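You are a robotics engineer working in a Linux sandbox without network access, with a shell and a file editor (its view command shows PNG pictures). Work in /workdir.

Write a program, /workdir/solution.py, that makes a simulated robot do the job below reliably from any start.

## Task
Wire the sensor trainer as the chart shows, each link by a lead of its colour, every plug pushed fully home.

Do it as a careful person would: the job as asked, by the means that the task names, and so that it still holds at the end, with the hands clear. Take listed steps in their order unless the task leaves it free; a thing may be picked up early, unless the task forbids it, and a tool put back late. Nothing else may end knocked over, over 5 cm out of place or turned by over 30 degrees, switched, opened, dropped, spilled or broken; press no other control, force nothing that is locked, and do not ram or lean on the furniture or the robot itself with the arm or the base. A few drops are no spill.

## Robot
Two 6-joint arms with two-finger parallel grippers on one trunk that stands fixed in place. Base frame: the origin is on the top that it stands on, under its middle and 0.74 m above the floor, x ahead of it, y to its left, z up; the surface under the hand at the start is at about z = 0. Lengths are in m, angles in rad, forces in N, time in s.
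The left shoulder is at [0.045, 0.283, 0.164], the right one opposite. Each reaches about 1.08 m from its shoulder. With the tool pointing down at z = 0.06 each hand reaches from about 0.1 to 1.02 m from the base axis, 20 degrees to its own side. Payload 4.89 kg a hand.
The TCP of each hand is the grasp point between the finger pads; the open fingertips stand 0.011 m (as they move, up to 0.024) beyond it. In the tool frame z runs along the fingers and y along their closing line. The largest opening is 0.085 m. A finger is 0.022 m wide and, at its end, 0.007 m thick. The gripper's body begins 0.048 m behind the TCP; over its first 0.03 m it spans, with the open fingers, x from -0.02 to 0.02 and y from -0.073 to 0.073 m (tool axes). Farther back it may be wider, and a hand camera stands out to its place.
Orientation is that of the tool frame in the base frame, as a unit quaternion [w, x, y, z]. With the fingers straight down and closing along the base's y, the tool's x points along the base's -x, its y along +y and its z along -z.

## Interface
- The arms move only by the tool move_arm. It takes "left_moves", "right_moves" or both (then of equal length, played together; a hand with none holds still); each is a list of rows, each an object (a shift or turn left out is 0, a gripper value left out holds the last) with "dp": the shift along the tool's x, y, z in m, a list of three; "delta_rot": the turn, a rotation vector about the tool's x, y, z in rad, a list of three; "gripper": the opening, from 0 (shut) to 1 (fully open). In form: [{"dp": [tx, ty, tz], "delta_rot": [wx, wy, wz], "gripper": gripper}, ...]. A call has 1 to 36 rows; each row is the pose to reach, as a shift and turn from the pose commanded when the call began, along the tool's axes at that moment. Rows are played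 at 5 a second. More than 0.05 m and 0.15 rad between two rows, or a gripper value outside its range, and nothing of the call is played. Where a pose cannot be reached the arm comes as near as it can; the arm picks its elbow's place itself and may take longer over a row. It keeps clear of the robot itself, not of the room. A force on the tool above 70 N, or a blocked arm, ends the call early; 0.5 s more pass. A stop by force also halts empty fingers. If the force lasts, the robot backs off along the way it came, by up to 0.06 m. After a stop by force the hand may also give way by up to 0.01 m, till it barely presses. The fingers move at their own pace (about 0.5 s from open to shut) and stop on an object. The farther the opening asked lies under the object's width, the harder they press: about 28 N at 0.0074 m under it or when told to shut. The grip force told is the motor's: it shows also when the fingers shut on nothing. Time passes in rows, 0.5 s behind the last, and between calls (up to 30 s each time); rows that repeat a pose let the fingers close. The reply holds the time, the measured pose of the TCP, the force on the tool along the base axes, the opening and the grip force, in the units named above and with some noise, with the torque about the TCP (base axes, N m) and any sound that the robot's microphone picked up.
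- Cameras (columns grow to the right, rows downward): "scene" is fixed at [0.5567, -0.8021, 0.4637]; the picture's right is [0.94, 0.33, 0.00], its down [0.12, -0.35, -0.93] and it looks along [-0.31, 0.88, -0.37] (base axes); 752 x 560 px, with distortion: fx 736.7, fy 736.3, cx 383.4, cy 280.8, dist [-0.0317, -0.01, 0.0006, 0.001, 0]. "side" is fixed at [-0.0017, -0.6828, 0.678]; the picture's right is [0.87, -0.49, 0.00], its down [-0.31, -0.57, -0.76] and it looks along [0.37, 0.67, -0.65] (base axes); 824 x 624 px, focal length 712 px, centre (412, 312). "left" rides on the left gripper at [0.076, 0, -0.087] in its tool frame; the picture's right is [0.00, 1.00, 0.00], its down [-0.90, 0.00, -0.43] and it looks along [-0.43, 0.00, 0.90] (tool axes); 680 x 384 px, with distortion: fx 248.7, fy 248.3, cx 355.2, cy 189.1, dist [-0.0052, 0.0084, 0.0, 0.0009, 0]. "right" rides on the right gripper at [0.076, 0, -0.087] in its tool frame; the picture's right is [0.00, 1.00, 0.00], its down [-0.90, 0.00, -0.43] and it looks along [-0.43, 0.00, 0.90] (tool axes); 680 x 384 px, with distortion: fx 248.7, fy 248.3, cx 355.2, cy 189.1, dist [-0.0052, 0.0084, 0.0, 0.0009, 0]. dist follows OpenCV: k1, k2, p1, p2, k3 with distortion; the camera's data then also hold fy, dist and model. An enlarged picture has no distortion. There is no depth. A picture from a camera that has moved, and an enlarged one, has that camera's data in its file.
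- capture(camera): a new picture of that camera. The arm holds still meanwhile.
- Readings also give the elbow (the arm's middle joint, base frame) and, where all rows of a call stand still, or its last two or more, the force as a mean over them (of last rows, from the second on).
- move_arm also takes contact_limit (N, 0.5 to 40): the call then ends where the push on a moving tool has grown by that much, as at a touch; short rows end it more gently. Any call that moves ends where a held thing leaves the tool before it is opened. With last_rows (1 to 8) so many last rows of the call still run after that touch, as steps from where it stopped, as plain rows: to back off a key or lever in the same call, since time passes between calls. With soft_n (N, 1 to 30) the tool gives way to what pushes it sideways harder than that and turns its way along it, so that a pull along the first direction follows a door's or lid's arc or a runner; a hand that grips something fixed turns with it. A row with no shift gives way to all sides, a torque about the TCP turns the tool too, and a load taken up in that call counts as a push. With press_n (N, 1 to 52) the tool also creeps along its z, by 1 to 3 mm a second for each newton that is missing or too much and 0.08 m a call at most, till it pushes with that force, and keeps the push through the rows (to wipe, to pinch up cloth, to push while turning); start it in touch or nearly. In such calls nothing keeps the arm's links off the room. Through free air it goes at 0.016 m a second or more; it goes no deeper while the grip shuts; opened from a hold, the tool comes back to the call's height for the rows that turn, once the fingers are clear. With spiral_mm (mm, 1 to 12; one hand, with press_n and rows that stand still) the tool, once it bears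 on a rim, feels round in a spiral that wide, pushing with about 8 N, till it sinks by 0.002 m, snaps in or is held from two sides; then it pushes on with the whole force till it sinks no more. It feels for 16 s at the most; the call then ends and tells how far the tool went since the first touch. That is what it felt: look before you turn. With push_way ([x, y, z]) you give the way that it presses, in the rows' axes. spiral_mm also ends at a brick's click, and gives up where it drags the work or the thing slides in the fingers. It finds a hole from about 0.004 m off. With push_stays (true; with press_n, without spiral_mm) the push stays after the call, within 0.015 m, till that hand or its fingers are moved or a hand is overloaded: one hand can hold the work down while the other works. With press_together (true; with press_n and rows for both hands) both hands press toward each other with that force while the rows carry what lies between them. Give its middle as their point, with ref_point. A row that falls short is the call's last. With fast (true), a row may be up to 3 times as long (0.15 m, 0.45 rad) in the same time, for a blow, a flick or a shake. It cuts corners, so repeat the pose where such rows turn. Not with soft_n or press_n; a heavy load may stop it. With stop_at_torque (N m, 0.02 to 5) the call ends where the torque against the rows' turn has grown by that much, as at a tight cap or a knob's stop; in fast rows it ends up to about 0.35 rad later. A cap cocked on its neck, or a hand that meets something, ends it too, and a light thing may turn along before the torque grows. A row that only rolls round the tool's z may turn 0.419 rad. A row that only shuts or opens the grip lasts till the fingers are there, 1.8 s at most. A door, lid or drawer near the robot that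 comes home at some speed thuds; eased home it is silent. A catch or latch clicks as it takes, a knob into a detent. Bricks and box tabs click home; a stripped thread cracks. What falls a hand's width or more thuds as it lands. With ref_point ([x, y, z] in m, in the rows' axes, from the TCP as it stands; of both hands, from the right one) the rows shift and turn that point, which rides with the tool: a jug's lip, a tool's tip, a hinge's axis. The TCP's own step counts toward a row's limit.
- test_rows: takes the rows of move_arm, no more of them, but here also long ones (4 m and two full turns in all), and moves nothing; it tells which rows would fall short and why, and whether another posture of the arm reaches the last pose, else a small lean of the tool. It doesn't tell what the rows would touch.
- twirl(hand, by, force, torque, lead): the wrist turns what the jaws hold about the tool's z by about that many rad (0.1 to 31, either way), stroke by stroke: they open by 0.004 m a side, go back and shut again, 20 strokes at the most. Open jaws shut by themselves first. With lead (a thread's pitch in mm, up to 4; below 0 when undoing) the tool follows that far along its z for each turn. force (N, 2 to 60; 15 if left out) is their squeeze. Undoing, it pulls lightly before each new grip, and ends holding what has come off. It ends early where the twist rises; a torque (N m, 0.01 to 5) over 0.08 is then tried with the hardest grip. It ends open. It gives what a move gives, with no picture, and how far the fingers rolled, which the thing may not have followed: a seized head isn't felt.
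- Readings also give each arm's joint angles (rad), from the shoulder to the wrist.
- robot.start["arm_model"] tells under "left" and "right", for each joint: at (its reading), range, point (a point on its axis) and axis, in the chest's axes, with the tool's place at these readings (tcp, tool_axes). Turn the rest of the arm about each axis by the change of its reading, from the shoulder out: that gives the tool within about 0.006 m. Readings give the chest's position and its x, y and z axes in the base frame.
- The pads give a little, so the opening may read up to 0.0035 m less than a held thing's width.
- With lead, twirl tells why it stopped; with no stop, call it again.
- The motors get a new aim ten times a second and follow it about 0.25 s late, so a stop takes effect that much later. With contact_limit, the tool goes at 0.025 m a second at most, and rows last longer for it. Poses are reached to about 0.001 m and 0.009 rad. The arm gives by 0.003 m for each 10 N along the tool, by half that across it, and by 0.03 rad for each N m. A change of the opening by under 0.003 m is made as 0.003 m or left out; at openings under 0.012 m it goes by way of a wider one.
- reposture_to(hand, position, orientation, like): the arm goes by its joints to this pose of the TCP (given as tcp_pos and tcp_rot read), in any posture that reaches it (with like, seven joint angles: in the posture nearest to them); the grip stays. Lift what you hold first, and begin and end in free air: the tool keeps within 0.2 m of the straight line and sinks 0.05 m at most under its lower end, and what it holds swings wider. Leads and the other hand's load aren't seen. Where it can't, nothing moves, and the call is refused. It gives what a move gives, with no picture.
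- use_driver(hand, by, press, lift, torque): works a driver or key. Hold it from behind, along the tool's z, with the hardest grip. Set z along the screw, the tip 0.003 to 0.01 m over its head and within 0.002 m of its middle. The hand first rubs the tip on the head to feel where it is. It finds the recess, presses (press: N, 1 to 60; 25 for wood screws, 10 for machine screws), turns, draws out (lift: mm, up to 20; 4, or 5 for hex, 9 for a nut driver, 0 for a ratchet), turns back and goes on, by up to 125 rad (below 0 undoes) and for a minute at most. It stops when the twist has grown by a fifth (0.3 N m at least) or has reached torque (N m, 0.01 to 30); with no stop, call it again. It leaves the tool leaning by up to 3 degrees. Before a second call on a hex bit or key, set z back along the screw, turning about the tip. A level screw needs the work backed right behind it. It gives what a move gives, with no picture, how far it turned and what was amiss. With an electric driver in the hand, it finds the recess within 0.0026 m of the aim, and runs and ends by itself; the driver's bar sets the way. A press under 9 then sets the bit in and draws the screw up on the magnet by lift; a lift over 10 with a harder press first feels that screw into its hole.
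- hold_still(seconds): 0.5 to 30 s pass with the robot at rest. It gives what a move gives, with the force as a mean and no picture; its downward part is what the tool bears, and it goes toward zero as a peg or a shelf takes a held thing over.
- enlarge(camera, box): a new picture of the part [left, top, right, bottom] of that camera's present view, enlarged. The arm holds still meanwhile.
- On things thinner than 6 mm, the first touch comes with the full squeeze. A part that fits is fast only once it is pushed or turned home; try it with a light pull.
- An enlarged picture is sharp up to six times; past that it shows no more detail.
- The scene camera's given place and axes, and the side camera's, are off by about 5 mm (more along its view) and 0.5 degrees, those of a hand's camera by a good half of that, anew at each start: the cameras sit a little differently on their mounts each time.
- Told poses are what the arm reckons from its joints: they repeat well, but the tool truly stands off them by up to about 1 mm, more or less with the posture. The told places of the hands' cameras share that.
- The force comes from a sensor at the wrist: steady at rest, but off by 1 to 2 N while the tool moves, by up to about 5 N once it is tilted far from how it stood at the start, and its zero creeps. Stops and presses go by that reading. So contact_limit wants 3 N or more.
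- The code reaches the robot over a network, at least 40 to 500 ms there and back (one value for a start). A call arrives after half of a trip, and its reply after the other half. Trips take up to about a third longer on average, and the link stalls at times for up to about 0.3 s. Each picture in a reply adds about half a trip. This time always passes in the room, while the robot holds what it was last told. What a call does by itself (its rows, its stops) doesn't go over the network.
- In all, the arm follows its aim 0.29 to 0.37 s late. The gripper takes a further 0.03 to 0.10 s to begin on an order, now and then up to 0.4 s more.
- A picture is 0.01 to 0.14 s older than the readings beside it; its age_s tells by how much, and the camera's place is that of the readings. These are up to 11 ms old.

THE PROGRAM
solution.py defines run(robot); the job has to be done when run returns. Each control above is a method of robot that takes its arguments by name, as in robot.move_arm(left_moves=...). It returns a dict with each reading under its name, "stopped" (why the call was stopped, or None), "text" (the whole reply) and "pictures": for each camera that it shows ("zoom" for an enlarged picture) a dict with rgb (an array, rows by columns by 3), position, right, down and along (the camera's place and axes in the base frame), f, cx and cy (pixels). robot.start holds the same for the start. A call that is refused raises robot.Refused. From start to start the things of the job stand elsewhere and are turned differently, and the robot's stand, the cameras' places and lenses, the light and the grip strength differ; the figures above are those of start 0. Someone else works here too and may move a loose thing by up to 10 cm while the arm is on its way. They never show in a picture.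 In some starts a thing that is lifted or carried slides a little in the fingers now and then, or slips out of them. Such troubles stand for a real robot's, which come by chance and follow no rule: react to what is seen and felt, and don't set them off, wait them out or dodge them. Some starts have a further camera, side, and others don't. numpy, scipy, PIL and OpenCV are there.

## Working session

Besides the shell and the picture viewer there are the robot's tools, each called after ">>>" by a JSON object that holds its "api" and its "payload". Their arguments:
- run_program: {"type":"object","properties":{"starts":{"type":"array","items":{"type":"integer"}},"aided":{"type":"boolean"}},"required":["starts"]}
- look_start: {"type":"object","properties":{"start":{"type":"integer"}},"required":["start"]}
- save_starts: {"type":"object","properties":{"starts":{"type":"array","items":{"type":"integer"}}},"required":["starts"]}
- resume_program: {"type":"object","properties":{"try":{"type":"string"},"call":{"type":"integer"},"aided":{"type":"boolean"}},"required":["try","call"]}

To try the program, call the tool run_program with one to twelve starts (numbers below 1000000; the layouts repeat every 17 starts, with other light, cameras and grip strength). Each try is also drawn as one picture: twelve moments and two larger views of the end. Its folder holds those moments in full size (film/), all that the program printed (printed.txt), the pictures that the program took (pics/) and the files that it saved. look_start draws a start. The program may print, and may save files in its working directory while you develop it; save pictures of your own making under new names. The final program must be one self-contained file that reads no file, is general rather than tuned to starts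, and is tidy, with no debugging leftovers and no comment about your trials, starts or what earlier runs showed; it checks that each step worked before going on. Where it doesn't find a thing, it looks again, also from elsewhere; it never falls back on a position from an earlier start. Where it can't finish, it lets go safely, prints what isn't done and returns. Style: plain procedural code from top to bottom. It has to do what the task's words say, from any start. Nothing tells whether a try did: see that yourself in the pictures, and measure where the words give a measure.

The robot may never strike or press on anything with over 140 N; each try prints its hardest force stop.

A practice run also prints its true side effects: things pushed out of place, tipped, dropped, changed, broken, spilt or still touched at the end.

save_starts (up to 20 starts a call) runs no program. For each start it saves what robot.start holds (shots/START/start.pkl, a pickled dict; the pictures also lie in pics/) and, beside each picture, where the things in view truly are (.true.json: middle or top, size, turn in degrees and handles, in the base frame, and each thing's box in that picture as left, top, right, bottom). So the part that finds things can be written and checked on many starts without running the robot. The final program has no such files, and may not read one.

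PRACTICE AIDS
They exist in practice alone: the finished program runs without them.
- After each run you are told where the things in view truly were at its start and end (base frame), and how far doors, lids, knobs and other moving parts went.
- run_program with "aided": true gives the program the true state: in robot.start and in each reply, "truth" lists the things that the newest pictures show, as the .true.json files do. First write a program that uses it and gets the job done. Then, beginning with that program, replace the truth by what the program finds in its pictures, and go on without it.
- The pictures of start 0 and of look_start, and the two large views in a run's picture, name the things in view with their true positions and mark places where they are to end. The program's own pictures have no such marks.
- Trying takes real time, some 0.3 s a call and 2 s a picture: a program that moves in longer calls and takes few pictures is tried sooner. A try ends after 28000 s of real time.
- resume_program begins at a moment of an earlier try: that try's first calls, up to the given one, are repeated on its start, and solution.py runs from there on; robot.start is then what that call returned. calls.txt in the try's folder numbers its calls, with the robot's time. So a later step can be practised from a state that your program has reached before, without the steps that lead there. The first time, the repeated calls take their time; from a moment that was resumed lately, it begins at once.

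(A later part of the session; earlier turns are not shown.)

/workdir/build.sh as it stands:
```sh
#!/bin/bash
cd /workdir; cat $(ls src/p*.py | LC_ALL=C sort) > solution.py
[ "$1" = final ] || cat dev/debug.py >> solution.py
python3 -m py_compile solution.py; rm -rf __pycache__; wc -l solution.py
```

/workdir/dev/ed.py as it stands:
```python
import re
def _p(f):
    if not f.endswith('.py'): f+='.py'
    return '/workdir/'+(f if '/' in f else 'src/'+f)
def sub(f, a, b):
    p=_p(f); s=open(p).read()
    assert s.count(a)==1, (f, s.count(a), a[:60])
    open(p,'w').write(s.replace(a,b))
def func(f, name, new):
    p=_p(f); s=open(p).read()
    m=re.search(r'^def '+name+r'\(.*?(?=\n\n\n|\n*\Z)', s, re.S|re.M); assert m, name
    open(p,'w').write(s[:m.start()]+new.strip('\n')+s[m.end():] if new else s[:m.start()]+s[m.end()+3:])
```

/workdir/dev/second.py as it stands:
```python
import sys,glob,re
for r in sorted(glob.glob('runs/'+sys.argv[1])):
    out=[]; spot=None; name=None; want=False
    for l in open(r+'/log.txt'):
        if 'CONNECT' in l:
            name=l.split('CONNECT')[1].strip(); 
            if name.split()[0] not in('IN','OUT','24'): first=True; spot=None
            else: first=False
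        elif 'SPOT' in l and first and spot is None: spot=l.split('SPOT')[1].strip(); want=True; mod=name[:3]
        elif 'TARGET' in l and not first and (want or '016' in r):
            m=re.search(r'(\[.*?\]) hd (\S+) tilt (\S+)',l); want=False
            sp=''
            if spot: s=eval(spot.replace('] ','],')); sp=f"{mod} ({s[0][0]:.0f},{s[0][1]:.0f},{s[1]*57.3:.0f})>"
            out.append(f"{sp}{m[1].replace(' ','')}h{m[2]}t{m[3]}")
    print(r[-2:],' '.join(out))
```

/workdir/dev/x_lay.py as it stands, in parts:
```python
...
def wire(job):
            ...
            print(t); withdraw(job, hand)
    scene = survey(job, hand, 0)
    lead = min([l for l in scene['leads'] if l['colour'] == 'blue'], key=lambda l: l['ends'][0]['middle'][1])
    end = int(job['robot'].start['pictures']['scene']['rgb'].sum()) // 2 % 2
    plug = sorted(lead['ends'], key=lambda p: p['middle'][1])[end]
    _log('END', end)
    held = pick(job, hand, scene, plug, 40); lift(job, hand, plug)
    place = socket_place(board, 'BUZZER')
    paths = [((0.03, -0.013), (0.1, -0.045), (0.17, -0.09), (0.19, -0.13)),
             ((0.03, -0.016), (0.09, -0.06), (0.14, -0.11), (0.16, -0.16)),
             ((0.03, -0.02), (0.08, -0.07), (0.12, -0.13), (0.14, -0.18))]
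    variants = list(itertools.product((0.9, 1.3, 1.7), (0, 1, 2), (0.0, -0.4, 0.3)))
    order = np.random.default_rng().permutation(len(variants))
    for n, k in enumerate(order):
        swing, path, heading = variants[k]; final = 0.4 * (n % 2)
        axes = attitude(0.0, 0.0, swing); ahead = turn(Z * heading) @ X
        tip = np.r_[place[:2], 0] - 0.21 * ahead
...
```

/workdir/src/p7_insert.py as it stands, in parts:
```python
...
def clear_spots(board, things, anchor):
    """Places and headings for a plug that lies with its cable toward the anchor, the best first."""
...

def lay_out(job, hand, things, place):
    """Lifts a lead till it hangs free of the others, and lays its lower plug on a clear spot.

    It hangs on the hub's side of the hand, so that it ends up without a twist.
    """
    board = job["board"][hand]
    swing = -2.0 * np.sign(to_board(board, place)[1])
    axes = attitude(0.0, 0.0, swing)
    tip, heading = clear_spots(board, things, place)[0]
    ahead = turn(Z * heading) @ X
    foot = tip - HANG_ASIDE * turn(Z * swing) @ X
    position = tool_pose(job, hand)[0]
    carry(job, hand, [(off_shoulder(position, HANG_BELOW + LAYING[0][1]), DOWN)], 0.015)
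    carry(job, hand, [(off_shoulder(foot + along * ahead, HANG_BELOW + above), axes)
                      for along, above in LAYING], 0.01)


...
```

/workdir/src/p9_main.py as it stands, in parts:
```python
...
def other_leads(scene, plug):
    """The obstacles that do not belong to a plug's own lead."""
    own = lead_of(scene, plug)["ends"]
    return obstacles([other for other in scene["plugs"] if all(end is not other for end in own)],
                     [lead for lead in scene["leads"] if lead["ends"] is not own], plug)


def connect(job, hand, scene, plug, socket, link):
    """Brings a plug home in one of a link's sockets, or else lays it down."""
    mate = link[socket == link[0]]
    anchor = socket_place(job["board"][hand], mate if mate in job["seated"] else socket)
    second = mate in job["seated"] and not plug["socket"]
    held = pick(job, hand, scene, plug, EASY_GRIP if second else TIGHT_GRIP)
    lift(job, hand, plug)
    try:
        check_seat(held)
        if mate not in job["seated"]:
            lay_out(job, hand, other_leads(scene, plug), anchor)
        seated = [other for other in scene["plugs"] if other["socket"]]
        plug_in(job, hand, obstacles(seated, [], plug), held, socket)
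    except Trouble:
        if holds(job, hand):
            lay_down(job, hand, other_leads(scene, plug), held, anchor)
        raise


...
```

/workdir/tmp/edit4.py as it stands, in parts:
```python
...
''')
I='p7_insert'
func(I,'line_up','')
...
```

```bash
cd /workdir && cat > /tmp/e.py <<'E'
import sys; sys.path.insert(0,'dev')
from ed import *
sub('p0_head','(0.03, -0.013), (0.1, -0.045), (0.17, -0.09), (0.19, -0.13)','(0.03, -0.017), (0.085, -0.063), (0.13, -0.12), (0.15, -0.17)')
sub('p7_insert','swing = -2.0 *','swing = -1.4 *')
sub('p7_insert','def lay_out(job, hand, things, place):','def lay_out(job, hand, things, place, variant):')
sub('p7_insert','clear_spots(board, things, place)[0]','clear_spots(board, things, place)[2 * variant % 13]')
sub('p9_main','lay_out(job, hand, other_leads(scene, plug), anchor)','lay_out(job, hand, other_leads(scene, plug), anchor, job["setbacks"][link])')
E
python3 /tmp/e.py; sed -i 's/(\\\[.\*?\\\]) hd/(\\[[-\\d, ]*\\]) hd/' dev/second.py; ./build.sh; cat > dev/ov.sh <<'E'
for r in runs/$1*; do echo "== $r $(grep -c 'lead: done' $r/log.txt) done, heights $(grep HEIGHTS $r/log.txt | tail -1 | grep -oE ': -?[0-9.]+' | cut -c3- | sort -g | sed -n '1p;$p' | xargs)"; grep -E "PRINT|REPLUG|NOT HOME|Error|>>" $r/log.txt | grep -v -E ">> heard: snap|lead: done|heard: pop" | sed -e 's/, approached as far as the arm can: row [0-9]*//' -e 's/the force on the tool changed by as much as was asked/LIMIT/' | cut -c1-130 | head -${2:-14}; done
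E
```

```text
1613 solution.py
```

>>> {"api": "run_program", "payload": {"starts": [52,62,64,66,51,57,59,61,63,65,67,53]}}

```text
start 52: the program ran to its end; ended at 70 s after 41 calls; force stops 0; side effects: none; picture: runs/026_start52/film.png
truly, at the start (base frame, m): yellow lead middle [0.307, 0.356, 0.003]; yellow plug middle [0.209, 0.353, 0.008], turned -73.0 degrees; yellow plug middle [0.224, 0.304, 0.008], turned -73.0 degrees; yellow lead middle [0.167, 0.052, 0.003]; yellow plug middle [0.084, 0.105, 0.008], turned -107.0 degrees; yellow plug middle [0.069, 0.055, 0.008], turned -107.0 degrees; yellow lead middle [0.244, 0.072, 0.004]; yellow plug middle [0.155, 0.114, 0.008], turned -100.0 degrees; yellow plug middle [0.146, 0.063, 0.007], turned -99.0 degrees; blue lead middle [0.341, -0.048, 0.032]; blue plug middle [0.279, 0.009, 0.008], turned -115.0 degrees; blue plug middle [0.257, -0.037, 0.008], turned -115.0 degrees; blue lead middle [0.255, -0.089, 0.003]; blue plug middle [0.159, -0.057, 0.008], turned -87.0 degrees; blue plug middle [0.162, -0.109, 0.008], turned -87.0 degrees; red lead middle [0.328, -0.216, 0.003]
truly, at the end (base frame, m): yellow lead middle [0.307, 0.356, 0.003]; yellow plug middle [0.209, 0.353, 0.008], turned -73.0 degrees; yellow plug middle [0.224, 0.304, 0.008], turned -73.0 degrees; yellow lead middle [0.167, 0.052, 0.003]; yellow plug middle [0.084, 0.105, 0.008], turned -107.0 degrees; yellow plug middle [0.069, 0.055, 0.008], turned -107.0 degrees; yellow lead middle [0.244, 0.072, 0.004]; yellow plug middle [0.155, 0.114, 0.008], turned -100.0 degrees; yellow plug middle [0.146, 0.063, 0.007], turned -99.0 degrees; blue lead middle [0.341, -0.048, 0.032]; blue plug middle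 [0.279, 0.009, 0.008], turned -115.0 degrees; blue plug middle [0.257, -0.037, 0.008], turned -115.0 degrees; blue lead middle [0.255, -0.089, 0.003]; blue plug middle [0.159, -0.057, 0.008], turned -87.0 degrees; blue plug middle [0.162, -0.109, 0.008], turned -87.0 degrees; red lead middle [0.328, -0.216, 0.003]

start 62: the program ran to its end; ended at 1263 s after 522 calls; force stops 0; side effects: none; picture: runs/026_start62/film.png
truly, at the start (base frame, m): yellow lead middle [0.413, 0.304, 0.003]; yellow plug middle [0.32, 0.335, 0.008], turned -92.0 degrees; yellow plug middle [0.318, 0.283, 0.008], turned -93.0 degrees; yellow lead middle [0.313, 0.129, 0.004]; yellow plug middle [0.215, 0.158, 0.008], turned -95.0 degrees; yellow plug middle [0.222, 0.108, 0.008], turned -91.0 degrees; yellow lead middle [0.287, 0.058, 0.003]; yellow plug middle [0.19, 0.051, 0.008], turned -69.0 degrees; yellow plug middle [0.206, 0.001, 0.008], turned -72.0 degrees; blue lead middle [0.343, -0.111, 0.004]; blue plug middle [0.255, -0.089, 0.008], turned -88.0 degrees; blue plug middle [0.257, -0.14, 0.008], turned -88.0 degrees; blue lead middle [0.259, -0.083, 0.003]; blue plug middle [0.161, -0.091, 0.008], turned -70.0 degrees; blue plug middle [0.179, -0.139, 0.008], turned -70.0 degrees; red lead middle [0.439, -0.395, 0.003]
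truly, at the end (base frame, m): yellow lead middle [0.442, 0.086, 0.106]; yellow plug middle [0.428, -0.01, 0.054], turned -140.0 degrees; yellow plug middle [0.428, 0.173, 0.054], turned -89.0 degrees; yellow lead middle [0.461, -0.013, 0.128]; yellow plug middle [0.428, -0.055, 0.054], turned 147.0 degrees; yellow plug middle [0.428, 0.057, 0.054], turned -99.0 degrees; yellow lead middle [0.448, 0.012, 0.129]; yellow plug middle [0.428, 0.115, 0.054], turned -93.0 degrees; yellow plug middle [0.428, -0.1, 0.054], turned -116.0 degrees; blue lead middle [0.48, -0.126, 0.125]; blue plug middle [0.428, -0.225, 0.054], turned -93.0 degrees; blue plug middle [0.484, -0.055, 0.054], turned 100.0 degrees; blue lead middle [0.481, -0.099, 0.101]; blue plug middle [0.484, -0.01, 0.054], turned -97.0 degrees; blue plug middle [0.428, -0.167, 0.054], turned -89.0 degrees; red lead middle [0.488, -0.195, 0.126]

start 64: the program ran to its end; ended at 1812 s after 862 calls; force stops 0; side effects: none; picture: runs/026_start64/film.png
truly, at the start (base frame, m): yellow lead middle [0.314, 0.272, 0.003]; yellow plug middle [0.221, 0.3, 0.008], turned -91.0 degrees; yellow plug middle [0.219, 0.248, 0.008], turned -91.0 degrees; yellow lead middle [0.309, 0.136, 0.003]; yellow plug middle [0.239, 0.197, 0.008], turned -125.0 degrees; yellow plug middle [0.209, 0.155, 0.008], turned -125.0 degrees; yellow lead middle [0.345, 0.083, 0.005]; yellow plug middle [0.272, 0.151, 0.008], turned -94.0 degrees; yellow plug middle [0.269, 0.1, 0.008], turned -94.0 degrees; blue lead middle [0.353, -0.083, 0.003]; blue plug middle [0.287, -0.108, 0.008], turned -87.0 degrees; blue plug middle [0.291, -0.16, 0.008], turned -86.0 degrees; blue lead middle [0.211, -0.113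, 0.003]; blue plug middle [0.147, -0.038, 0.008], turned -124.0 degrees; blue plug middle [0.118, -0.081, 0.008], turned -124.0 degrees; red lead middle [0.203, -0.222, 0.003]
truly, at the end (base frame, m): yellow lead middle [0.451, 0.052, 0.118]; yellow plug middle [0.428, -0.05, 0.054], turned 136.0 degrees; yellow plug middle [0.428, 0.165, 0.054], turned -89.0 degrees; yellow lead middle [0.474, 0.141, 0.113]; yellow plug middle [0.428, 0.223, 0.054], turned -82.0 degrees; yellow plug middle [0.428, 0.04, 0.054], turned -70.0 degrees; yellow lead middle [0.464, 0.021, 0.123]; yellow plug middle [0.428, 0.107, 0.054], turned -93.0 degrees; yellow plug middle [0.428, -0.005, 0.054], turned -99.0 degrees; blue lead middle [0.493, -0.081, 0.121]; blue plug middle [0.484, -0.005, 0.054], turned -91.0 degrees; blue plug middle [0.428, -0.175, 0.054], turned -90.0 degrees; blue lead middle [0.477, -0.053, 0.079]; blue plug middle [0.428, -0.117, 0.054], turned -87.0 degrees; blue plug middle [0.484, 0.04, 0.054], turned 102.0 degrees; red lead middle [0.483, -0.14, 0.124]

start 66: the program ran to its end; ended at 1524 s after 539 calls; force stops 0; side effects: none; picture: runs/026_start66/film.png
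truly, at the start (base frame, m): yellow lead middle [0.323, 0.315, 0.003]; yellow plug middle [0.266, 0.364, 0.008], turned -109.0 degrees; yellow plug middle [0.249, 0.315, 0.008], turned -109.0 degrees; yellow lead middle [0.18, 0.146, 0.003]; yellow plug middle [0.088, 0.147, 0.008], turned -87.0 degrees; yellow plug middle [0.091, 0.096, 0.008], turned -87.0 degrees; yellow lead middle [0.327, 0.107, 0.032]; yellow plug middle [0.244, 0.129, 0.008], turned -81.0 degrees; yellow plug middle [0.248, 0.092, 0.007], turned -88.0 degrees; blue lead middle [0.339, 0.003, 0.04]; blue plug middle [0.258, 0.019, 0.008], turned -69.0 degrees; blue plug middle [0.277, -0.029, 0.008], turned -69.0 degrees; blue lead middle [0.228, 0.024, 0.003]; blue plug middle [0.13, 0.017, 0.008], turned -71.0 degrees; blue plug middle [0.148, -0.032, 0.008], turned -70.0 degrees; red lead middle [0.35, -0.304, 0.003]
truly, at the end (base frame, m): yellow lead middle [0.387, 0.162, 0.119]; yellow plug middle [0.378, 0.09, 0.054], turned 94.0 degrees; yellow plug middle [0.378, 0.273, 0.054], turned -60.0 degrees; yellow lead middle [0.394, 0.118, 0.124]; yellow plug middle [0.377, 0.215, 0.054], turned -77.0 degrees; yellow plug middle [0.378, 0.0, 0.054], turned -74.0 degrees; yellow lead middle [0.382, 0.07, 0.131]; yellow plug middle [0.377, 0.157, 0.054], turned -77.0 degrees; yellow plug middle [0.378, 0.045, 0.054], turned -93.0 degrees; blue lead middle [0.401, -0.071, 0.102]; blue plug middle [0.434, 0.045, 0.054], turned -139.0 degrees; blue plug middle [0.378, -0.124, 0.054], turned -82.0 degrees; blue lead middle [0.444, 0.002, 0.125]; blue plug middle [0.434, 0.09, 0.054], turned -103.0 degrees; blue plug middle [0.378, -0.067, 0.054], turned -88.0 degrees; red lead middle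 [0.41, -0.088, 0.075]

start 51: the program ran to its end; ended at 1407 s after 559 calls; force stops 0; side effects: none; picture: runs/026_start51/film.png
truly, at the start (base frame, m): yellow lead middle [0.374, 0.217, 0.004]; yellow plug middle [0.307, 0.248, 0.008], turned -78.0 degrees; yellow plug middle [0.318, 0.197, 0.008], turned -78.0 degrees; yellow lead middle [0.343, 0.099, 0.003]; yellow plug middle [0.264, 0.13, 0.008], turned -102.0 degrees; yellow plug middle [0.253, 0.079, 0.008], turned -102.0 degrees; yellow lead middle [0.332, 0.0, 0.003]; yellow plug middle [0.236, 0.03, 0.008], turned -80.0 degrees; yellow plug middle [0.245, -0.021, 0.008], turned -81.0 degrees; blue lead middle [0.29, -0.139, 0.006]; blue plug middle [0.208, -0.084, 0.007], turned -109.0 degrees; blue plug middle [0.191, -0.134, 0.008], turned -104.0 degrees; blue lead middle [0.269, -0.2, 0.004]; blue plug middle [0.17, -0.206, 0.007], turned -72.0 degrees; blue plug middle [0.188, -0.254, 0.008], turned -73.0 degrees; red lead middle [0.203, -0.193, 0.003]
truly, at the end (base frame, m): yellow lead middle [0.432, 0.06, 0.105]; yellow plug middle [0.428, -0.01, 0.054], turned 100.0 degrees; yellow plug middle [0.428, 0.173, 0.054], turned -85.0 degrees; yellow lead middle [0.463, 0.02, 0.121]; yellow plug middle [0.428, 0.057, 0.054], turned -83.0 degrees; yellow plug middle [0.428, -0.055, 0.054], turned -48.0 degrees; yellow lead middle [0.428, 0.002, 0.089]; yellow plug middle [0.428, -0.1, 0.054], turned 135.0 degrees; yellow plug middle [0.428, 0.115, 0.054], turned -89.0 degrees; blue lead middle [0.482, -0.103, 0.095]; blue plug middle [0.484, -0.01, 0.054], turned -102.0 degrees; blue plug middle [0.428, -0.167, 0.054], turned -92.0 degrees; blue lead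 middle [0.5, -0.154, 0.117]; blue plug middle [0.484, -0.055, 0.054], turned -118.0 degrees; blue plug middle [0.428, -0.225, 0.054], turned -101.0 degrees; red lead middle [0.498, -0.208, 0.115]

start 57: the program ran to its end; ended at 2123 s after 706 calls; force stops 0; side effects: none; picture: runs/026_start57/film.png
truly, at the start (base frame, m): yellow lead middle [0.32, 0.282, 0.003]; yellow plug middle [0.222, 0.279, 0.008], turned -73.0 degrees; yellow plug middle [0.237, 0.23, 0.008], turned -73.0 degrees; yellow lead middle [0.39, 0.163, 0.042]; yellow plug middle [0.327, 0.165, 0.007], turned -89.0 degrees; yellow plug middle [0.322, 0.103, 0.007], turned -84.0 degrees; yellow lead middle [0.309, 0.075, 0.003]; yellow plug middle [0.211, 0.069, 0.008], turned -71.0 degrees; yellow plug middle [0.228, 0.02, 0.008], turned -71.0 degrees; blue lead middle [0.371, -0.058, 0.003]; blue plug middle [0.317, -0.057, 0.008], turned -60.0 degrees; blue plug middle [0.343, -0.101, 0.008], turned -60.0 degrees; blue lead middle [0.241, -0.122, 0.003]; blue plug middle [0.148, -0.091, 0.008], turned -93.0 degrees; blue plug middle [0.145, -0.143, 0.008], turned -93.0 degrees; red lead middle [0.308, -0.272, 0.003]
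truly, at the end (base frame, m): yellow lead middle [0.424, 0.061, 0.084]; yellow plug middle [0.428, -0.05, 0.054], turned 164.0 degrees; yellow plug middle [0.429, 0.165, 0.054], turned -66.0 degrees; yellow lead middle [0.444, 0.137, 0.13]; yellow plug middle [0.428, 0.223, 0.054], turned -85.0 degrees; yellow plug middle [0.428, 0.04, 0.054], turned -68.0 degrees; yellow lead middle [0.416, 0.052, 0.065]; yellow plug middle [0.428, -0.005, 0.054], turned -133.0 degrees; yellow plug middle [0.428, 0.107, 0.054], turned -31.0 degrees; blue lead middle [0.47, -0.057, 0.087]; blue plug middle [0.428, -0.175, 0.054], turned -91.0 degrees; blue plug middle [0.484, -0.005, 0.054], turned 62.0 degrees; blue lead middle [0.473, -0.026, 0.078]; blue plug middle [0.428, -0.117, 0.054], turned -91.0 degrees; blue plug middle [0.484, 0.04, 0.054], turned 89.0 degrees; red lead middle [0.463, -0.133, 0.13]

start 59: the program ran to its end; ended at 1451 s after 548 calls; force stops 0; side effects: none; picture: runs/026_start59/film.png
truly, at the start (base frame, m): yellow lead middle [0.306, 0.467, 0.003]; yellow plug middle [0.217, 0.427, 0.008], turned -50.0 degrees; yellow plug middle [0.25, 0.387, 0.008], turned -51.0 degrees; yellow lead middle [0.25, 0.161, 0.003]; yellow plug middle [0.167, 0.214, 0.008], turned -107.0 degrees; yellow plug middle [0.152, 0.165, 0.008], turned -107.0 degrees; yellow lead middle [0.34, 0.188, 0.008]; yellow plug middle [0.241, 0.189, 0.008], turned -69.0 degrees; yellow plug middle [0.261, 0.142, 0.008], turned -68.0 degrees; blue lead middle [0.354, 0.042, 0.003]; blue plug middle [0.277, 0.066, 0.008], turned -89.0 degrees; blue plug middle [0.278, 0.014, 0.008], turned -89.0 degrees; blue lead middle [0.279, -0.047, 0.003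]; blue plug middle [0.181, -0.042, 0.008], turned -77.0 degrees; blue plug middle [0.193, -0.093, 0.008], turned -77.0 degrees; red lead middle [0.391, -0.167, 0.003]
truly, at the end (base frame, m): yellow lead middle [0.468, 0.24, 0.089]; yellow plug middle [0.428, 0.14, 0.054], turned 82.0 degrees; yellow plug middle [0.428, 0.323, 0.054], turned -54.0 degrees; yellow lead middle [0.435, 0.167, 0.094]; yellow plug middle [0.428, 0.265, 0.054], turned -78.0 degrees; yellow plug middle [0.428, 0.05, 0.054], turned -69.0 degrees; yellow lead middle [0.457, 0.148, 0.106]; yellow plug middle [0.427, 0.095, 0.054], turned -154.0 degrees; yellow plug middle [0.428, 0.207, 0.054], turned -82.0 degrees; blue lead middle [0.443, 0.012, 0.065]; blue plug middle [0.428, -0.075, 0.054], turned -85.0 degrees; blue plug middle [0.484, 0.095, 0.054], turned -87.0 degrees; blue lead middle [0.48, 0.069, 0.092]; blue plug middle [0.484, 0.14, 0.054], turned -105.0 degrees; blue plug middle [0.428, -0.017, 0.054], turned -92.0 degrees; red lead middle [0.467, -0.032, 0.107]

start 61: the program ran to its end; ended at 1621 s after 585 calls; force stops 0; side effects: none; picture: runs/026_start61/film.png
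truly, at the start (base frame, m): yellow lead middle [0.251, 0.254, 0.003]; yellow plug middle [0.154, 0.268, 0.008], turned -83.0 degrees; yellow plug middle [0.16, 0.217, 0.008], turned -83.0 degrees; yellow lead middle [0.337, 0.173, 0.018]; yellow plug middle [0.254, 0.19, 0.007], turned -85.0 degrees; yellow plug middle [0.258, 0.141, 0.007], turned -85.0 degrees; yellow lead middle [0.306, 0.069, 0.003]; yellow plug middle [0.209, 0.059, 0.008], turned -68.0 degrees; yellow plug middle [0.228, 0.011, 0.008], turned -68.0 degrees; blue lead middle [0.279, -0.041, 0.003]; blue plug middle [0.181, -0.038, 0.008], turned -76.0 degrees; blue plug middle [0.193, -0.088, 0.008], turned -76.0 degrees; blue lead middle [0.321, -0.228, 0.003]; blue plug middle [0.253, -0.157, 0.008], turned -121.0 degrees; blue plug middle [0.226, -0.202, 0.008], turned -121.0 degrees; red lead middle [0.241, -0.225, 0.01]
truly, at the end (base frame, m): yellow lead middle [0.433, 0.059, 0.101]; yellow plug middle [0.428, -0.05, 0.054], turned 170.0 degrees; yellow plug middle [0.428, 0.165, 0.054], turned -88.0 degrees; yellow lead middle [0.462, 0.133, 0.119]; yellow plug middle [0.428, 0.04, 0.054], turned -24.0 degrees; yellow plug middle [0.428, 0.223, 0.054], turned -86.0 degrees; yellow lead middle [0.463, 0.04, 0.128]; yellow plug middle [0.428, -0.005, 0.054], turned 141.0 degrees; yellow plug middle [0.428, 0.107, 0.054], turned -87.0 degrees; blue lead middle [0.479, -0.06, 0.089]; blue plug middle [0.484, 0.04, 0.054], turned -153.0 degrees; blue plug middle [0.428, -0.117, 0.054], turned -93.0 degrees; blue lead middle [0.465, -0.08, 0.131]; blue plug middle [0.428, -0.175, 0.054], turned -93.0 degrees; blue plug middle [0.484, -0.005, 0.054], turned 64.0 degrees; red lead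 middle [0.48, -0.149, 0.071]

start 63: the program ran to its end; ended at 1340 s after 527 calls; force stops 0; side effects: none; picture: runs/026_start63/film.png
truly, at the start (base frame, m): yellow lead middle [0.406, 0.234, 0.019]; yellow plug middle [0.327, 0.287, 0.008], turned -94.0 degrees; yellow plug middle [0.323, 0.236, 0.008], turned -94.0 degrees; yellow lead middle [0.299, 0.145, 0.003]; yellow plug middle [0.208, 0.179, 0.008], turned -95.0 degrees; yellow plug middle [0.203, 0.128, 0.008], turned -95.0 degrees; yellow lead middle [0.371, -0.001, 0.003]; yellow plug middle [0.318, 0.021, 0.008], turned -81.0 degrees; yellow plug middle [0.326, -0.03, 0.008], turned -81.0 degrees; blue lead middle [0.297, -0.138, 0.003]; blue plug middle [0.206, -0.101, 0.008], turned -97.0 degrees; blue plug middle [0.199, -0.152, 0.008], turned -97.0 degrees; blue lead middle [0.362, -0.237, 0.01]; blue plug middle [0.285, -0.211, 0.008], turned -91.0 degrees; blue plug middle [0.284, -0.263, 0.008], turned -91.0 degrees; red lead middle [0.311, -0.344, 0.003]
truly, at the end (base frame, m): yellow lead middle [0.436, 0.078, 0.126]; yellow plug middle [0.428, -0.01, 0.054], turned 172.0 degrees; yellow plug middle [0.428, 0.173, 0.054], turned -90.0 degrees; yellow lead middle [0.44, -0.017, 0.135]; yellow plug middle [0.428, -0.055, 0.054], turned 147.0 degrees; yellow plug middle [0.428, 0.057, 0.054], turned -91.0 degrees; yellow lead middle [0.42, 0.008, 0.116]; yellow plug middle [0.428, 0.115, 0.054], turned -89.0 degrees; yellow plug middle [0.428, -0.1, 0.054], turned -115.0 degrees; blue lead middle [0.479, -0.111, 0.089]; blue plug middle [0.484, -0.01, 0.054], turned -160.0 degrees; blue plug middle [0.428, -0.167, 0.054], turned -85.0 degrees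; blue lead middle [0.472, -0.122, 0.121]; blue plug middle [0.428, -0.225, 0.054], turned -93.0 degrees; blue plug middle [0.484, -0.055, 0.054], turned 79.0 degrees; red lead middle [0.494, -0.195, 0.111]

start 65: the program ran to its end; ended at 1587 s after 602 calls; force stops 0; side effects: none; picture: runs/026_start65/film.png
truly, at the start (base frame, m): yellow lead middle [0.343, 0.256, 0.003]; yellow plug middle [0.252, 0.27, 0.008], turned -80.0 degrees; yellow plug middle [0.261, 0.219, 0.008], turned -80.0 degrees; yellow lead middle [0.318, 0.126, 0.003]; yellow plug middle [0.232, 0.174, 0.008], turned -104.0 degrees; yellow plug middle [0.22, 0.123, 0.008], turned -104.0 degrees; yellow lead middle [0.29, 0.041, 0.004]; yellow plug middle [0.199, 0.075, 0.008], turned -98.0 degrees; yellow plug middle [0.192, 0.024, 0.008], turned -98.0 degrees; blue lead middle [0.362, -0.047, 0.003]; blue plug middle [0.296, -0.012, 0.008], turned -85.0 degrees; blue plug middle [0.3, -0.063, 0.008], turned -85.0 degrees; blue lead middle [0.258, -0.111, 0.003]; blue plug middle [0.157, -0.125, 0.008], turned -57.0 degrees; blue plug middle [0.185, -0.168, 0.008], turned -57.0 degrees; red lead middle [0.344, -0.313, 0.003]
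truly, at the end (base frame, m): yellow lead middle [0.456, 0.108, 0.11]; yellow plug middle [0.428, 0.04, 0.054], turned 82.0 degrees; yellow plug middle [0.428, 0.223, 0.054], turned -87.0 degrees; yellow lead middle [0.479, 0.073, 0.112]; yellow plug middle [0.428, 0.107, 0.054], turned -89.0 degrees; yellow plug middle [0.428, -0.005, 0.054], turned -31.0 degrees; yellow lead middle [0.43, 0.068, 0.076]; yellow plug middle [0.429, 0.165, 0.054], turned -95.0 degrees; yellow plug middle [0.428, -0.05, 0.054], turned -76.0 degrees; blue lead middle [0.486, -0.051, 0.115]; blue plug middle [0.484, 0.04, 0.054], turned -121.0 degrees; blue plug middle [0.428, -0.117, 0.054], turned -93.0 degrees; blue lead middle [0.494, -0.108, 0.119]; blue plug middle [0.484, -0.005, 0.054], turned -118.0 degrees; blue plug middle [0.428, -0.175, 0.054], turned -88.0 degrees; red lead middle [0.495, -0.147, 0.118]

start 67: the program ran to its end; ended at 1553 s after 600 calls; force stops 0; side effects: none; picture: runs/026_start67/film.png
truly, at the start (base frame, m): yellow lead middle [0.438, 0.302, 0.003]; yellow plug middle [0.341, 0.309, 0.008], turned -79.0 degrees; yellow plug middle [0.351, 0.259, 0.008], turned -79.0 degrees; yellow lead middle [0.243, 0.134, 0.003]; yellow plug middle [0.147, 0.115, 0.008], turned -64.0 degrees; yellow plug middle [0.169, 0.069, 0.008], turned -64.0 degrees; yellow lead middle [0.368, 0.0, 0.004]; yellow plug middle [0.317, 0.027, 0.008], turned -91.0 degrees; yellow plug middle [0.317, -0.025, 0.008], turned -91.0 degrees; blue lead middle [0.313, -0.086, 0.003]; blue plug middle [0.211, -0.092, 0.008], turned -60.0 degrees; blue plug middle [0.237, -0.137, 0.008], turned -60.0 degrees; blue lead middle [0.247, -0.228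, 0.003]; blue plug middle [0.166, -0.173, 0.008], turned -109.0 degrees; blue plug middle [0.149, -0.222, 0.008], turned -109.0 degrees; red lead middle [0.442, -0.399, 0.003]
truly, at the end (base frame, m): yellow lead middle [0.452, 0.087, 0.103]; yellow plug middle [0.425, -0.008, 0.054], turned -133.0 degrees; yellow plug middle [0.423, 0.174, 0.054], turned -88.0 degrees; yellow lead middle [0.422, 0.013, 0.076]; yellow plug middle [0.426, -0.099, 0.054], turned -113.0 degrees; yellow plug middle [0.424, 0.117, 0.054], turned -69.0 degrees; yellow lead middle [0.437, 0.003, 0.118]; yellow plug middle [0.424, 0.058, 0.054], turned -87.0 degrees; yellow plug middle [0.425, -0.053, 0.054], turned -98.0 degrees; blue lead middle [0.49, -0.157, 0.121]; blue plug middle [0.481, -0.053, 0.054], turned -107.0 degrees; blue plug middle [0.426, -0.223, 0.054], turned -95.0 degrees; blue lead middle [0.478, -0.098, 0.082]; blue plug middle [0.426, -0.166, 0.054], turned -87.0 degrees; blue plug middle [0.481, -0.008, 0.054], turned -50.0 degrees; red lead middle [0.483, -0.192, 0.125]

start 53: the program ran to its end; ended at 1600 s after 583 calls; force stops 0; side effects: none; picture: runs/026_start53/film.png
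truly, at the start (base frame, m): yellow lead middle [0.377, 0.37, 0.003]; yellow plug middle [0.279, 0.375, 0.008], turned -77.0 degrees; yellow plug middle [0.291, 0.324, 0.008], turned -77.0 degrees; yellow lead middle [0.233, 0.103, 0.003]; yellow plug middle [0.157, 0.119, 0.008], turned -116.0 degrees; yellow plug middle [0.134, 0.073, 0.008], turned -116.0 degrees; yellow lead middle [0.351, 0.057, 0.003]; yellow plug middle [0.265, 0.077, 0.008], turned -65.0 degrees; yellow plug middle [0.286, 0.03, 0.008], turned -65.0 degrees; blue lead middle [0.336, -0.067, 0.003]; blue plug middle [0.256, -0.044, 0.008], turned -106.0 degrees; blue plug middle [0.242, -0.093, 0.008], turned -106.0 degrees; blue lead middle [0.377, -0.144, 0.031]; blue plug middle [0.29, -0.158, 0.008], turned -70.0 degrees; blue plug middle [0.307, -0.206, 0.008], turned -70.0 degrees; red lead middle [0.312, -0.237, 0.003]
truly, at the end (base frame, m): yellow lead middle [0.448, 0.122, 0.133]; yellow plug middle [0.428, 0.04, 0.054], turned 86.0 degrees; yellow plug middle [0.428, 0.223, 0.054], turned -85.0 degrees; yellow lead middle [0.451, 0.068, 0.126]; yellow plug middle [0.428, 0.165, 0.054], turned -92.0 degrees; yellow plug middle [0.428, -0.05, 0.054], turned -97.0 degrees; yellow lead middle [0.408, 0.046, 0.058]; yellow plug middle [0.429, -0.005, 0.054], turned -106.0 degrees; yellow plug middle [0.428, 0.107, 0.054], turned -94.0 degrees; blue lead middle [0.439, -0.037, 0.072]; blue plug middle [0.428, -0.117, 0.054], turned -89.0 degrees; blue plug middle [0.484, 0.04, 0.054], turned -65.0 degrees; blue lead middle [0.45, -0.113, 0.069]; blue plug middle [0.428, -0.175, 0.054], turned -120.0 degrees; blue plug middle [0.484, -0.005, 0.054], turned -21.0 degrees; red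 lead middle [0.478, -0.144, 0.076]
```

```bash
cd /workdir; cp -r src src_026; bash dev/ov.sh 026; python3 dev/second.py '026*' | sed 's/ ([^)]*)>//g'
```

```text
== runs/026_start51 6 done, heights -0.4 0.4
[250 630s]   NOT HOME depth 13.1 xy [0.0, -1.0] F [2.6, -3.2, 16.6]
[441 1132s]    >> heard: thud | stopped in row 6 (left hand): the held thing left the tool [254.4, 33.8, 85.8]
[441 1132s] PRINT LIGHT to IN 3: the plug is not between the fingers.
== runs/026_start52 0 done, heights 
[35 60s]    >> right hand out of reach (row 4: the arm would meet the other arm; short by 0.016 m and 0.052 rad) [344.3, 90.4, 328
[40 65s] PRINT The trainer is not wired: the chart cannot be read.
== runs/026_start53 6 done, heights -0.3 0.4
[230 612s] PRINT LAMP to OUT 1: there is no room for the fingers at the blue plug.
[246 655s] PRINT LAMP to OUT 1: there is no room for the fingers at the blue plug.
[258 672s] CONNECT LAMP REPLUG
[448 1259s]    >> left hand out of reach (row 6: joint 3 at its end (1 is at the shoulder); short by 0.024 m and 0.035 rad) [373.2
== runs/026_start57 6 done, heights -0.5 0.8
[327 980s] PRINT METAL to IN 1: the plug has to be gripped anew.
[415 1274s]    >> left hand out of reach (row 5: joint 3 at its end (1 is at the shoulder); short by 0.003 m and 0.0 rad) [397.1, 
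[418 1277s] PRINT LIMIT to IN 2: there is no room for the fingers at the yellow plug.
[431 1330s]    >> left hand out of reach (row 6: joint 3 at its end (1 is at the shoulder); short by 0.005 m and 0.0 rad) [396.3, 
[434 1334s] PRINT LIMIT to IN 2: there is no room for the fingers at the yellow plug.
[446 1354s] CONNECT LIMIT REPLUG
[560 1744s] PRINT LIGHT to IN 3: the left hand cannot get at the yellow plug.
[580 1802s] PRINT LIGHT to IN 3: the left hand cannot get at the yellow plug.
[592 1824s] CONNECT LIGHT REPLUG
== runs/026_start59 6 done, heights -0.7 0.8
== runs/026_start61 6 done, heights -0.2 0.4
[161 431s] PRINT BUZZER to OUT 2: there is no room for the fingers at the blue plug.
[177 477s] PRINT BUZZER to OUT 2: there is no room for the fingers at the blue plug.
[189 495s] CONNECT BUZZER REPLUG
== runs/026_start62 6 done, heights -0.4 0.2
== runs/026_start63 6 done, heights -0.4 0.4
[46 76s] PRINT BOARD MOVED [-1.3, 0.5, 0.0, 0.4]
[283 688s] PRINT BOARD MOVED [2.8, 0.2, -0.0, -1.4]
== runs/026_start64 6 done, heights -0.6 0.6
[56 115s]    >> stopped in row 6 (right hand): the held thing left the tool [143.3, -182.3, 85.5]
[56 115s] PRINT SUPPLY to 24 V: the plug is not between the fingers.
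[98 175s] PRINT SUPPLY to 24 V: the right hand cannot get at the red plug.
[112 217s]    >> left hand out of reach (row 7: joint 3 at its end (1 is at the shoulder); short by 0.006 m and 0.017 rad) [310.1,
[137 220s] PRINT SUPPLY to 24 V: the left hand cannot get at the red plug.
[176 271s] PRINT SUPPLY to 24 V: the right hand cannot get at the red plug.
[190 312s]    >> left hand out of reach (row 7: joint 3 at its end (1 is at the shoulder); short by 0.01 m and 0.035 rad) [310.2, 
[215 315s] PRINT SUPPLY to 24 V: the left hand cannot get at the red plug.
[254 366s] PRINT SUPPLY to 24 V: the right hand cannot get at the red plug.
[293 414s] PRINT SUPPLY to 24 V: the left hand cannot get at the red plug.
[430 774s] PRINT BUZZER to OUT 2: the plug has to be gripped anew.
[815 1744s]   NOT HOME depth 11.8 xy [-0.2, -0.3] F [0.4, -0.7, 3.2]
== runs/026_start65 6 done, heights -0.4 0.4
[169 446s]    >> stopped in row 10 (right hand): the held thing left the tool [435.7, -5.2, 85.4]
[170 449s] PRINT BUZZER to OUT 2: the plug is not between the fingers.
[187 507s]    >> right hand out of reach (row 7: joint 3 at its end (1 is at the shoulder); short by 0.005 m and 0.0 rad) [487.1, 
[379 988s] PRINT METAL to IN 1: the plug has to be gripped anew.
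== runs/026_start66 6 done, heights -0.6 0.5
[337 965s]   NOT HOME depth 11.8 xy [-0.2, -0.0] F [1.9, 0.3, 9.2]
== runs/026_start67 6 done, heights -0.1 0.4
[464 1217s]    >> left hand out of reach (row 5: joint 3 at its end (1 is at the shoulder); short by 0.028 m and 0.052 rad) [385.7
[467 1220s] PRINT LIGHT to IN 3: there is no room for the fingers at the yellow plug.
[480 1268s]    >> left hand out of reach (row 3: joint 3 at its end (1 is at the shoulder); short by 0.005 m and 0.017 rad) [371.6
[483 1272s] PRINT LIGHT to IN 3: there is no room for the fingers at the yellow plug.
[495 1288s] CONNECT LIGHT REPLUG
51 SUP[341,-265,15]h16t56 BUZ[335,-206,13]h19t59 LAM[327,-144,12]h12t65 MET[340,217,8]h-91t89 LIM[340,86,11]h-40t73 LIG[219,-1,8]h4t90
52 
53 SUP[261,-298,10]h30t80 BUZ[251,-127,8]h0t90 LAM[380,-252,8]h90t90 LAM[294,2,9]h-87t92 MET[300,203,10]h3t76 LIM[375,-115,8]h119t88 LIG[368,136,18]h-32t44
57 SUP[325,-235,9]h20t84 BUZ[352,-183,11]h-6t70 LAM[298,-90,10]h7t80 MET[344,210,8]h-37t90 LIM[378,-57,9]h105t85 LIM[301,12,8]h63t89 LIG[384,60,27]h118t125 LIG[334,52,9]h63t86
59 SUP[310,-151,9]h30t83 BUZ[285,52,9]h-69t86 LAM[308,-6,11]h25t70 MET[291,449,8]h-47t90 LIM[314,235,10]h-33t79 LIG[244,240,8]h3t89
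61 SUP[285,-273,8]h29t90 BUZ[377,-163,11]h78t74 BUZ[290,-195,8]h36t89 LAM[306,-113,9]h14t83 MET[347,218,13]h19t59 LIM[336,65,13]h-6t60 LIG[341,138,14]h-23t56
62 SUP[297,-249,8]h-2t85 BUZ[273,-219,7]h14t90 LAM[319,-135,10]h6t73 MET[349,216,8]h4t86 LIM[346,4,14]h-6t57 LIG[328,85,11]h14t69
63 SUP[283,-342,9]h43t87 BUZ[282,-246,12]h16t70 LAM[327,-114,10]h-12t82 MET[300,214,8]h-36t90 LIM[331,104,8]h-58t89 LIG[368,55,13]h51t64
64 SUP[284,-227,8]h22t90 BUZ[318,-167,8]h-7t89 LAM[297,-65,10]h-8t77 MET[338,264,11]h-51t71 LIM[315,57,10]h9t80 LIG[288,121,8]h-3t88
65 SUP[289,-236,8]h14t89 BUZ[335,-139,13]h26t62 LAM[339,-117,11]h9t72 MET[364,269,8]h-70t90 LIM[324,109,9]h-23t82 LIG[276,164,11]h-9t72
66 SUP[267,-61,8]h-76t93 BUZ[287,-122,9]h-38t83 LAM[277,-21,12]h10t67 MET[273,258,9]h-29t84 LIM[225,71,9]h12t87 LIG[289,173,15]h-3t59
67 SUP[296,-258,10]h-7t78 BUZ[330,-146,14]h-5t61 LAM[354,-136,9]h-6t81 MET[357,293,8]h-23t87 LIM[350,41,11]h-1t70 LIG[379,-80,9]h97t87 LIG[255,-35,8]h51t89
```

```bash
cd /workdir && wc -l src/*.py && cat src/p8_chart.py && ls runs/026_start52/pics && cat runs/026_start52/log.txt | tail -30
```

```text
   83 src/p0_head.py
   63 src/p1_cam.py
   24 src/p1b_hand.py
  118 src/p2_move.py
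  140 src/p3_board.py
  209 src/p4_leads.py
  163 src/p5_survey.py
  184 src/p6_grip.py
  242 src/p7_insert.py
   75 src/p8_chart.py
  176 src/p9_main.py
 1477 total
# ---------------------------------------------------------------- reading the chart

def word_shape(ink):
    """A line of print as a unit vector: its whole outline, and its last letter."""
    x, y, width, height = cv2.boundingRect((ink > 0.5).astype(np.uint8))
    if height < 8:
        raise Trouble("a label of the chart is blank")
    line = ink[y:y + height, x:x + width].astype(np.float32)
    line = line[:, ndimage.maximum_filter1d(line.max(0), height // 4) > 0.5]
    shapes = [cv2.GaussianBlur(cv2.resize(part, size, interpolation=cv2.INTER_AREA), (0, 0), 1.2)
              for part, size in ((line, (64, 16)), (line[:, -int(0.75 * height):], (12, 16)))]
    return unit(np.concatenate([unit((shape - shape.mean()).ravel()) for shape in shapes]))


def printed(text):
    sheet, left = np.zeros((60, 400), np.float32), 10
    for letter in text:
        strokes = [5 * np.array(list(stroke), int).reshape(-1, 2) + (left, 10)
                   for stroke in STROKES.get(letter, "").split()]
        cv2.polylines(sheet, strokes, False, 1.0, 8)
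        left = max([left] + [stroke[:, 0].max() for stroke in strokes]) + 16
    return sheet


def read_labels(labels, texts):
    """The texts in the order in which the labels show them."""
    shapes = []
    for label in labels:
        ground, ink = np.percentile(label, (30, 97))
        shapes.append(word_shape(np.clip((label - ground) / (ink - ground + 1e-6), 0, 1)))
    likeness = np.array(shapes) @ np.array([word_shape(printed(text)) for text in texts]).T
    rows, order = linear_sum_assignment(-likeness)
    if likeness[rows, order].min() < 0.4:
        raise Trouble("a label of the chart is not legible")
    return order


def links_on_chart(view, board):
    """The chart's rows, each as (module, hub socket, colour)."""
    up, across = np.arange(0.275, 0.035, -0.0005), np.arange(0.2, -0.2, -0.0005)
    sheet = project(view, from_board(board, CHART_FOOT + up[:, None, None] * CHART_UP
                                     + across[:, None] * Y))
    shade = sample(view["rgb"].min(2).astype(np.float32), sheet)
    dark = shade < 0.7 * np.percentile(shade, 80)
    patches = ndimage.binary_opening(ndimage.binary_fill_holes(dark), np.ones((31, 61)))
    boxes = ndimage.find_objects(ndimage.label(patches)[0])
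    columns = [[box for box in boxes if (box[1].start > len(across) / 2) == right]
               for right in (False, True)]
    if any(len(column) != len(MODULES) for column in columns):
        raise Trouble("the chart's labels are not found")
    labels = [[shade[box][6:-6, 7:-7] for box in column] for column in columns]
    modules = read_labels(labels[0], MODULES)
    hubs = read_labels(labels[1], ["HUB  " + name for name in HUB_SOCKETS])
    lines = [sheet[left[0], left[1].stop + 20:right[1].start - 20] for left, right in zip(*columns)]
    return [(MODULES[module], HUB_SOCKETS[hub],
             max(HUES, key=lambda colour: sample(view[colour], line).sum()))
            for module, hub, line in zip(modules, hubs, lines)]


def read_chart(job, hand):
    """The chart's links, once two views of it read the same."""
    board, readings = job["board"][hand], []
    middle = from_board(board, CHART_FOOT + 0.155 * CHART_UP)
    for eye in ((-0.16, 0.0, 0.36), (-0.13, -0.08, 0.40), (-0.15, 0.07, 0.33),
                (-0.11, 0.02, 0.43), (-0.17, -0.04, 0.30)):
        try:
            links = links_on_chart(look_from(job, hand, from_board(board, eye), middle, 2.1), board)
        except Trouble:
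            continue
        if links in readings:
            return links
        readings.append(links)
    raise Trouble("the chart cannot be read")


000_left.json
000_left.png
000_right.json
000_right.png
000_scene.json
000_scene.png
000_side.json
000_side.png
001_left.json
001_left.png
002_right.json
002_right.png
006_left.json
006_left.png
008_left.json
008_left.png
011_left.json
011_left.png
013_left.json
013_left.png
016_left.json
016_left.png
018_left.json
018_left.png
021_left.json
021_left.png
025_right.json
025_right.png
028_right.json
028_right.png
030_right.json
030_right.png
033_right.json
033_right.png
035_right.json
035_right.png
038_right.json
038_right.png
041_zoom.json
041_zoom.png
043_zoom.json
043_zoom.png
045_zoom.json
045_zoom.png
048_zoom.json
048_zoom.png
050_zoom.json
050_zoom.png
[35 60s]    >> right hand out of reach, approached as far as the arm can: row 4 (row 4: the arm would meet the other arm; short by 0.016 m and 0.052 rad) [344.3, 90.4, 328.8]
[40 65s] PRINT The trainer is not wired: the chart cannot be read.
[41 70s] real 137
```

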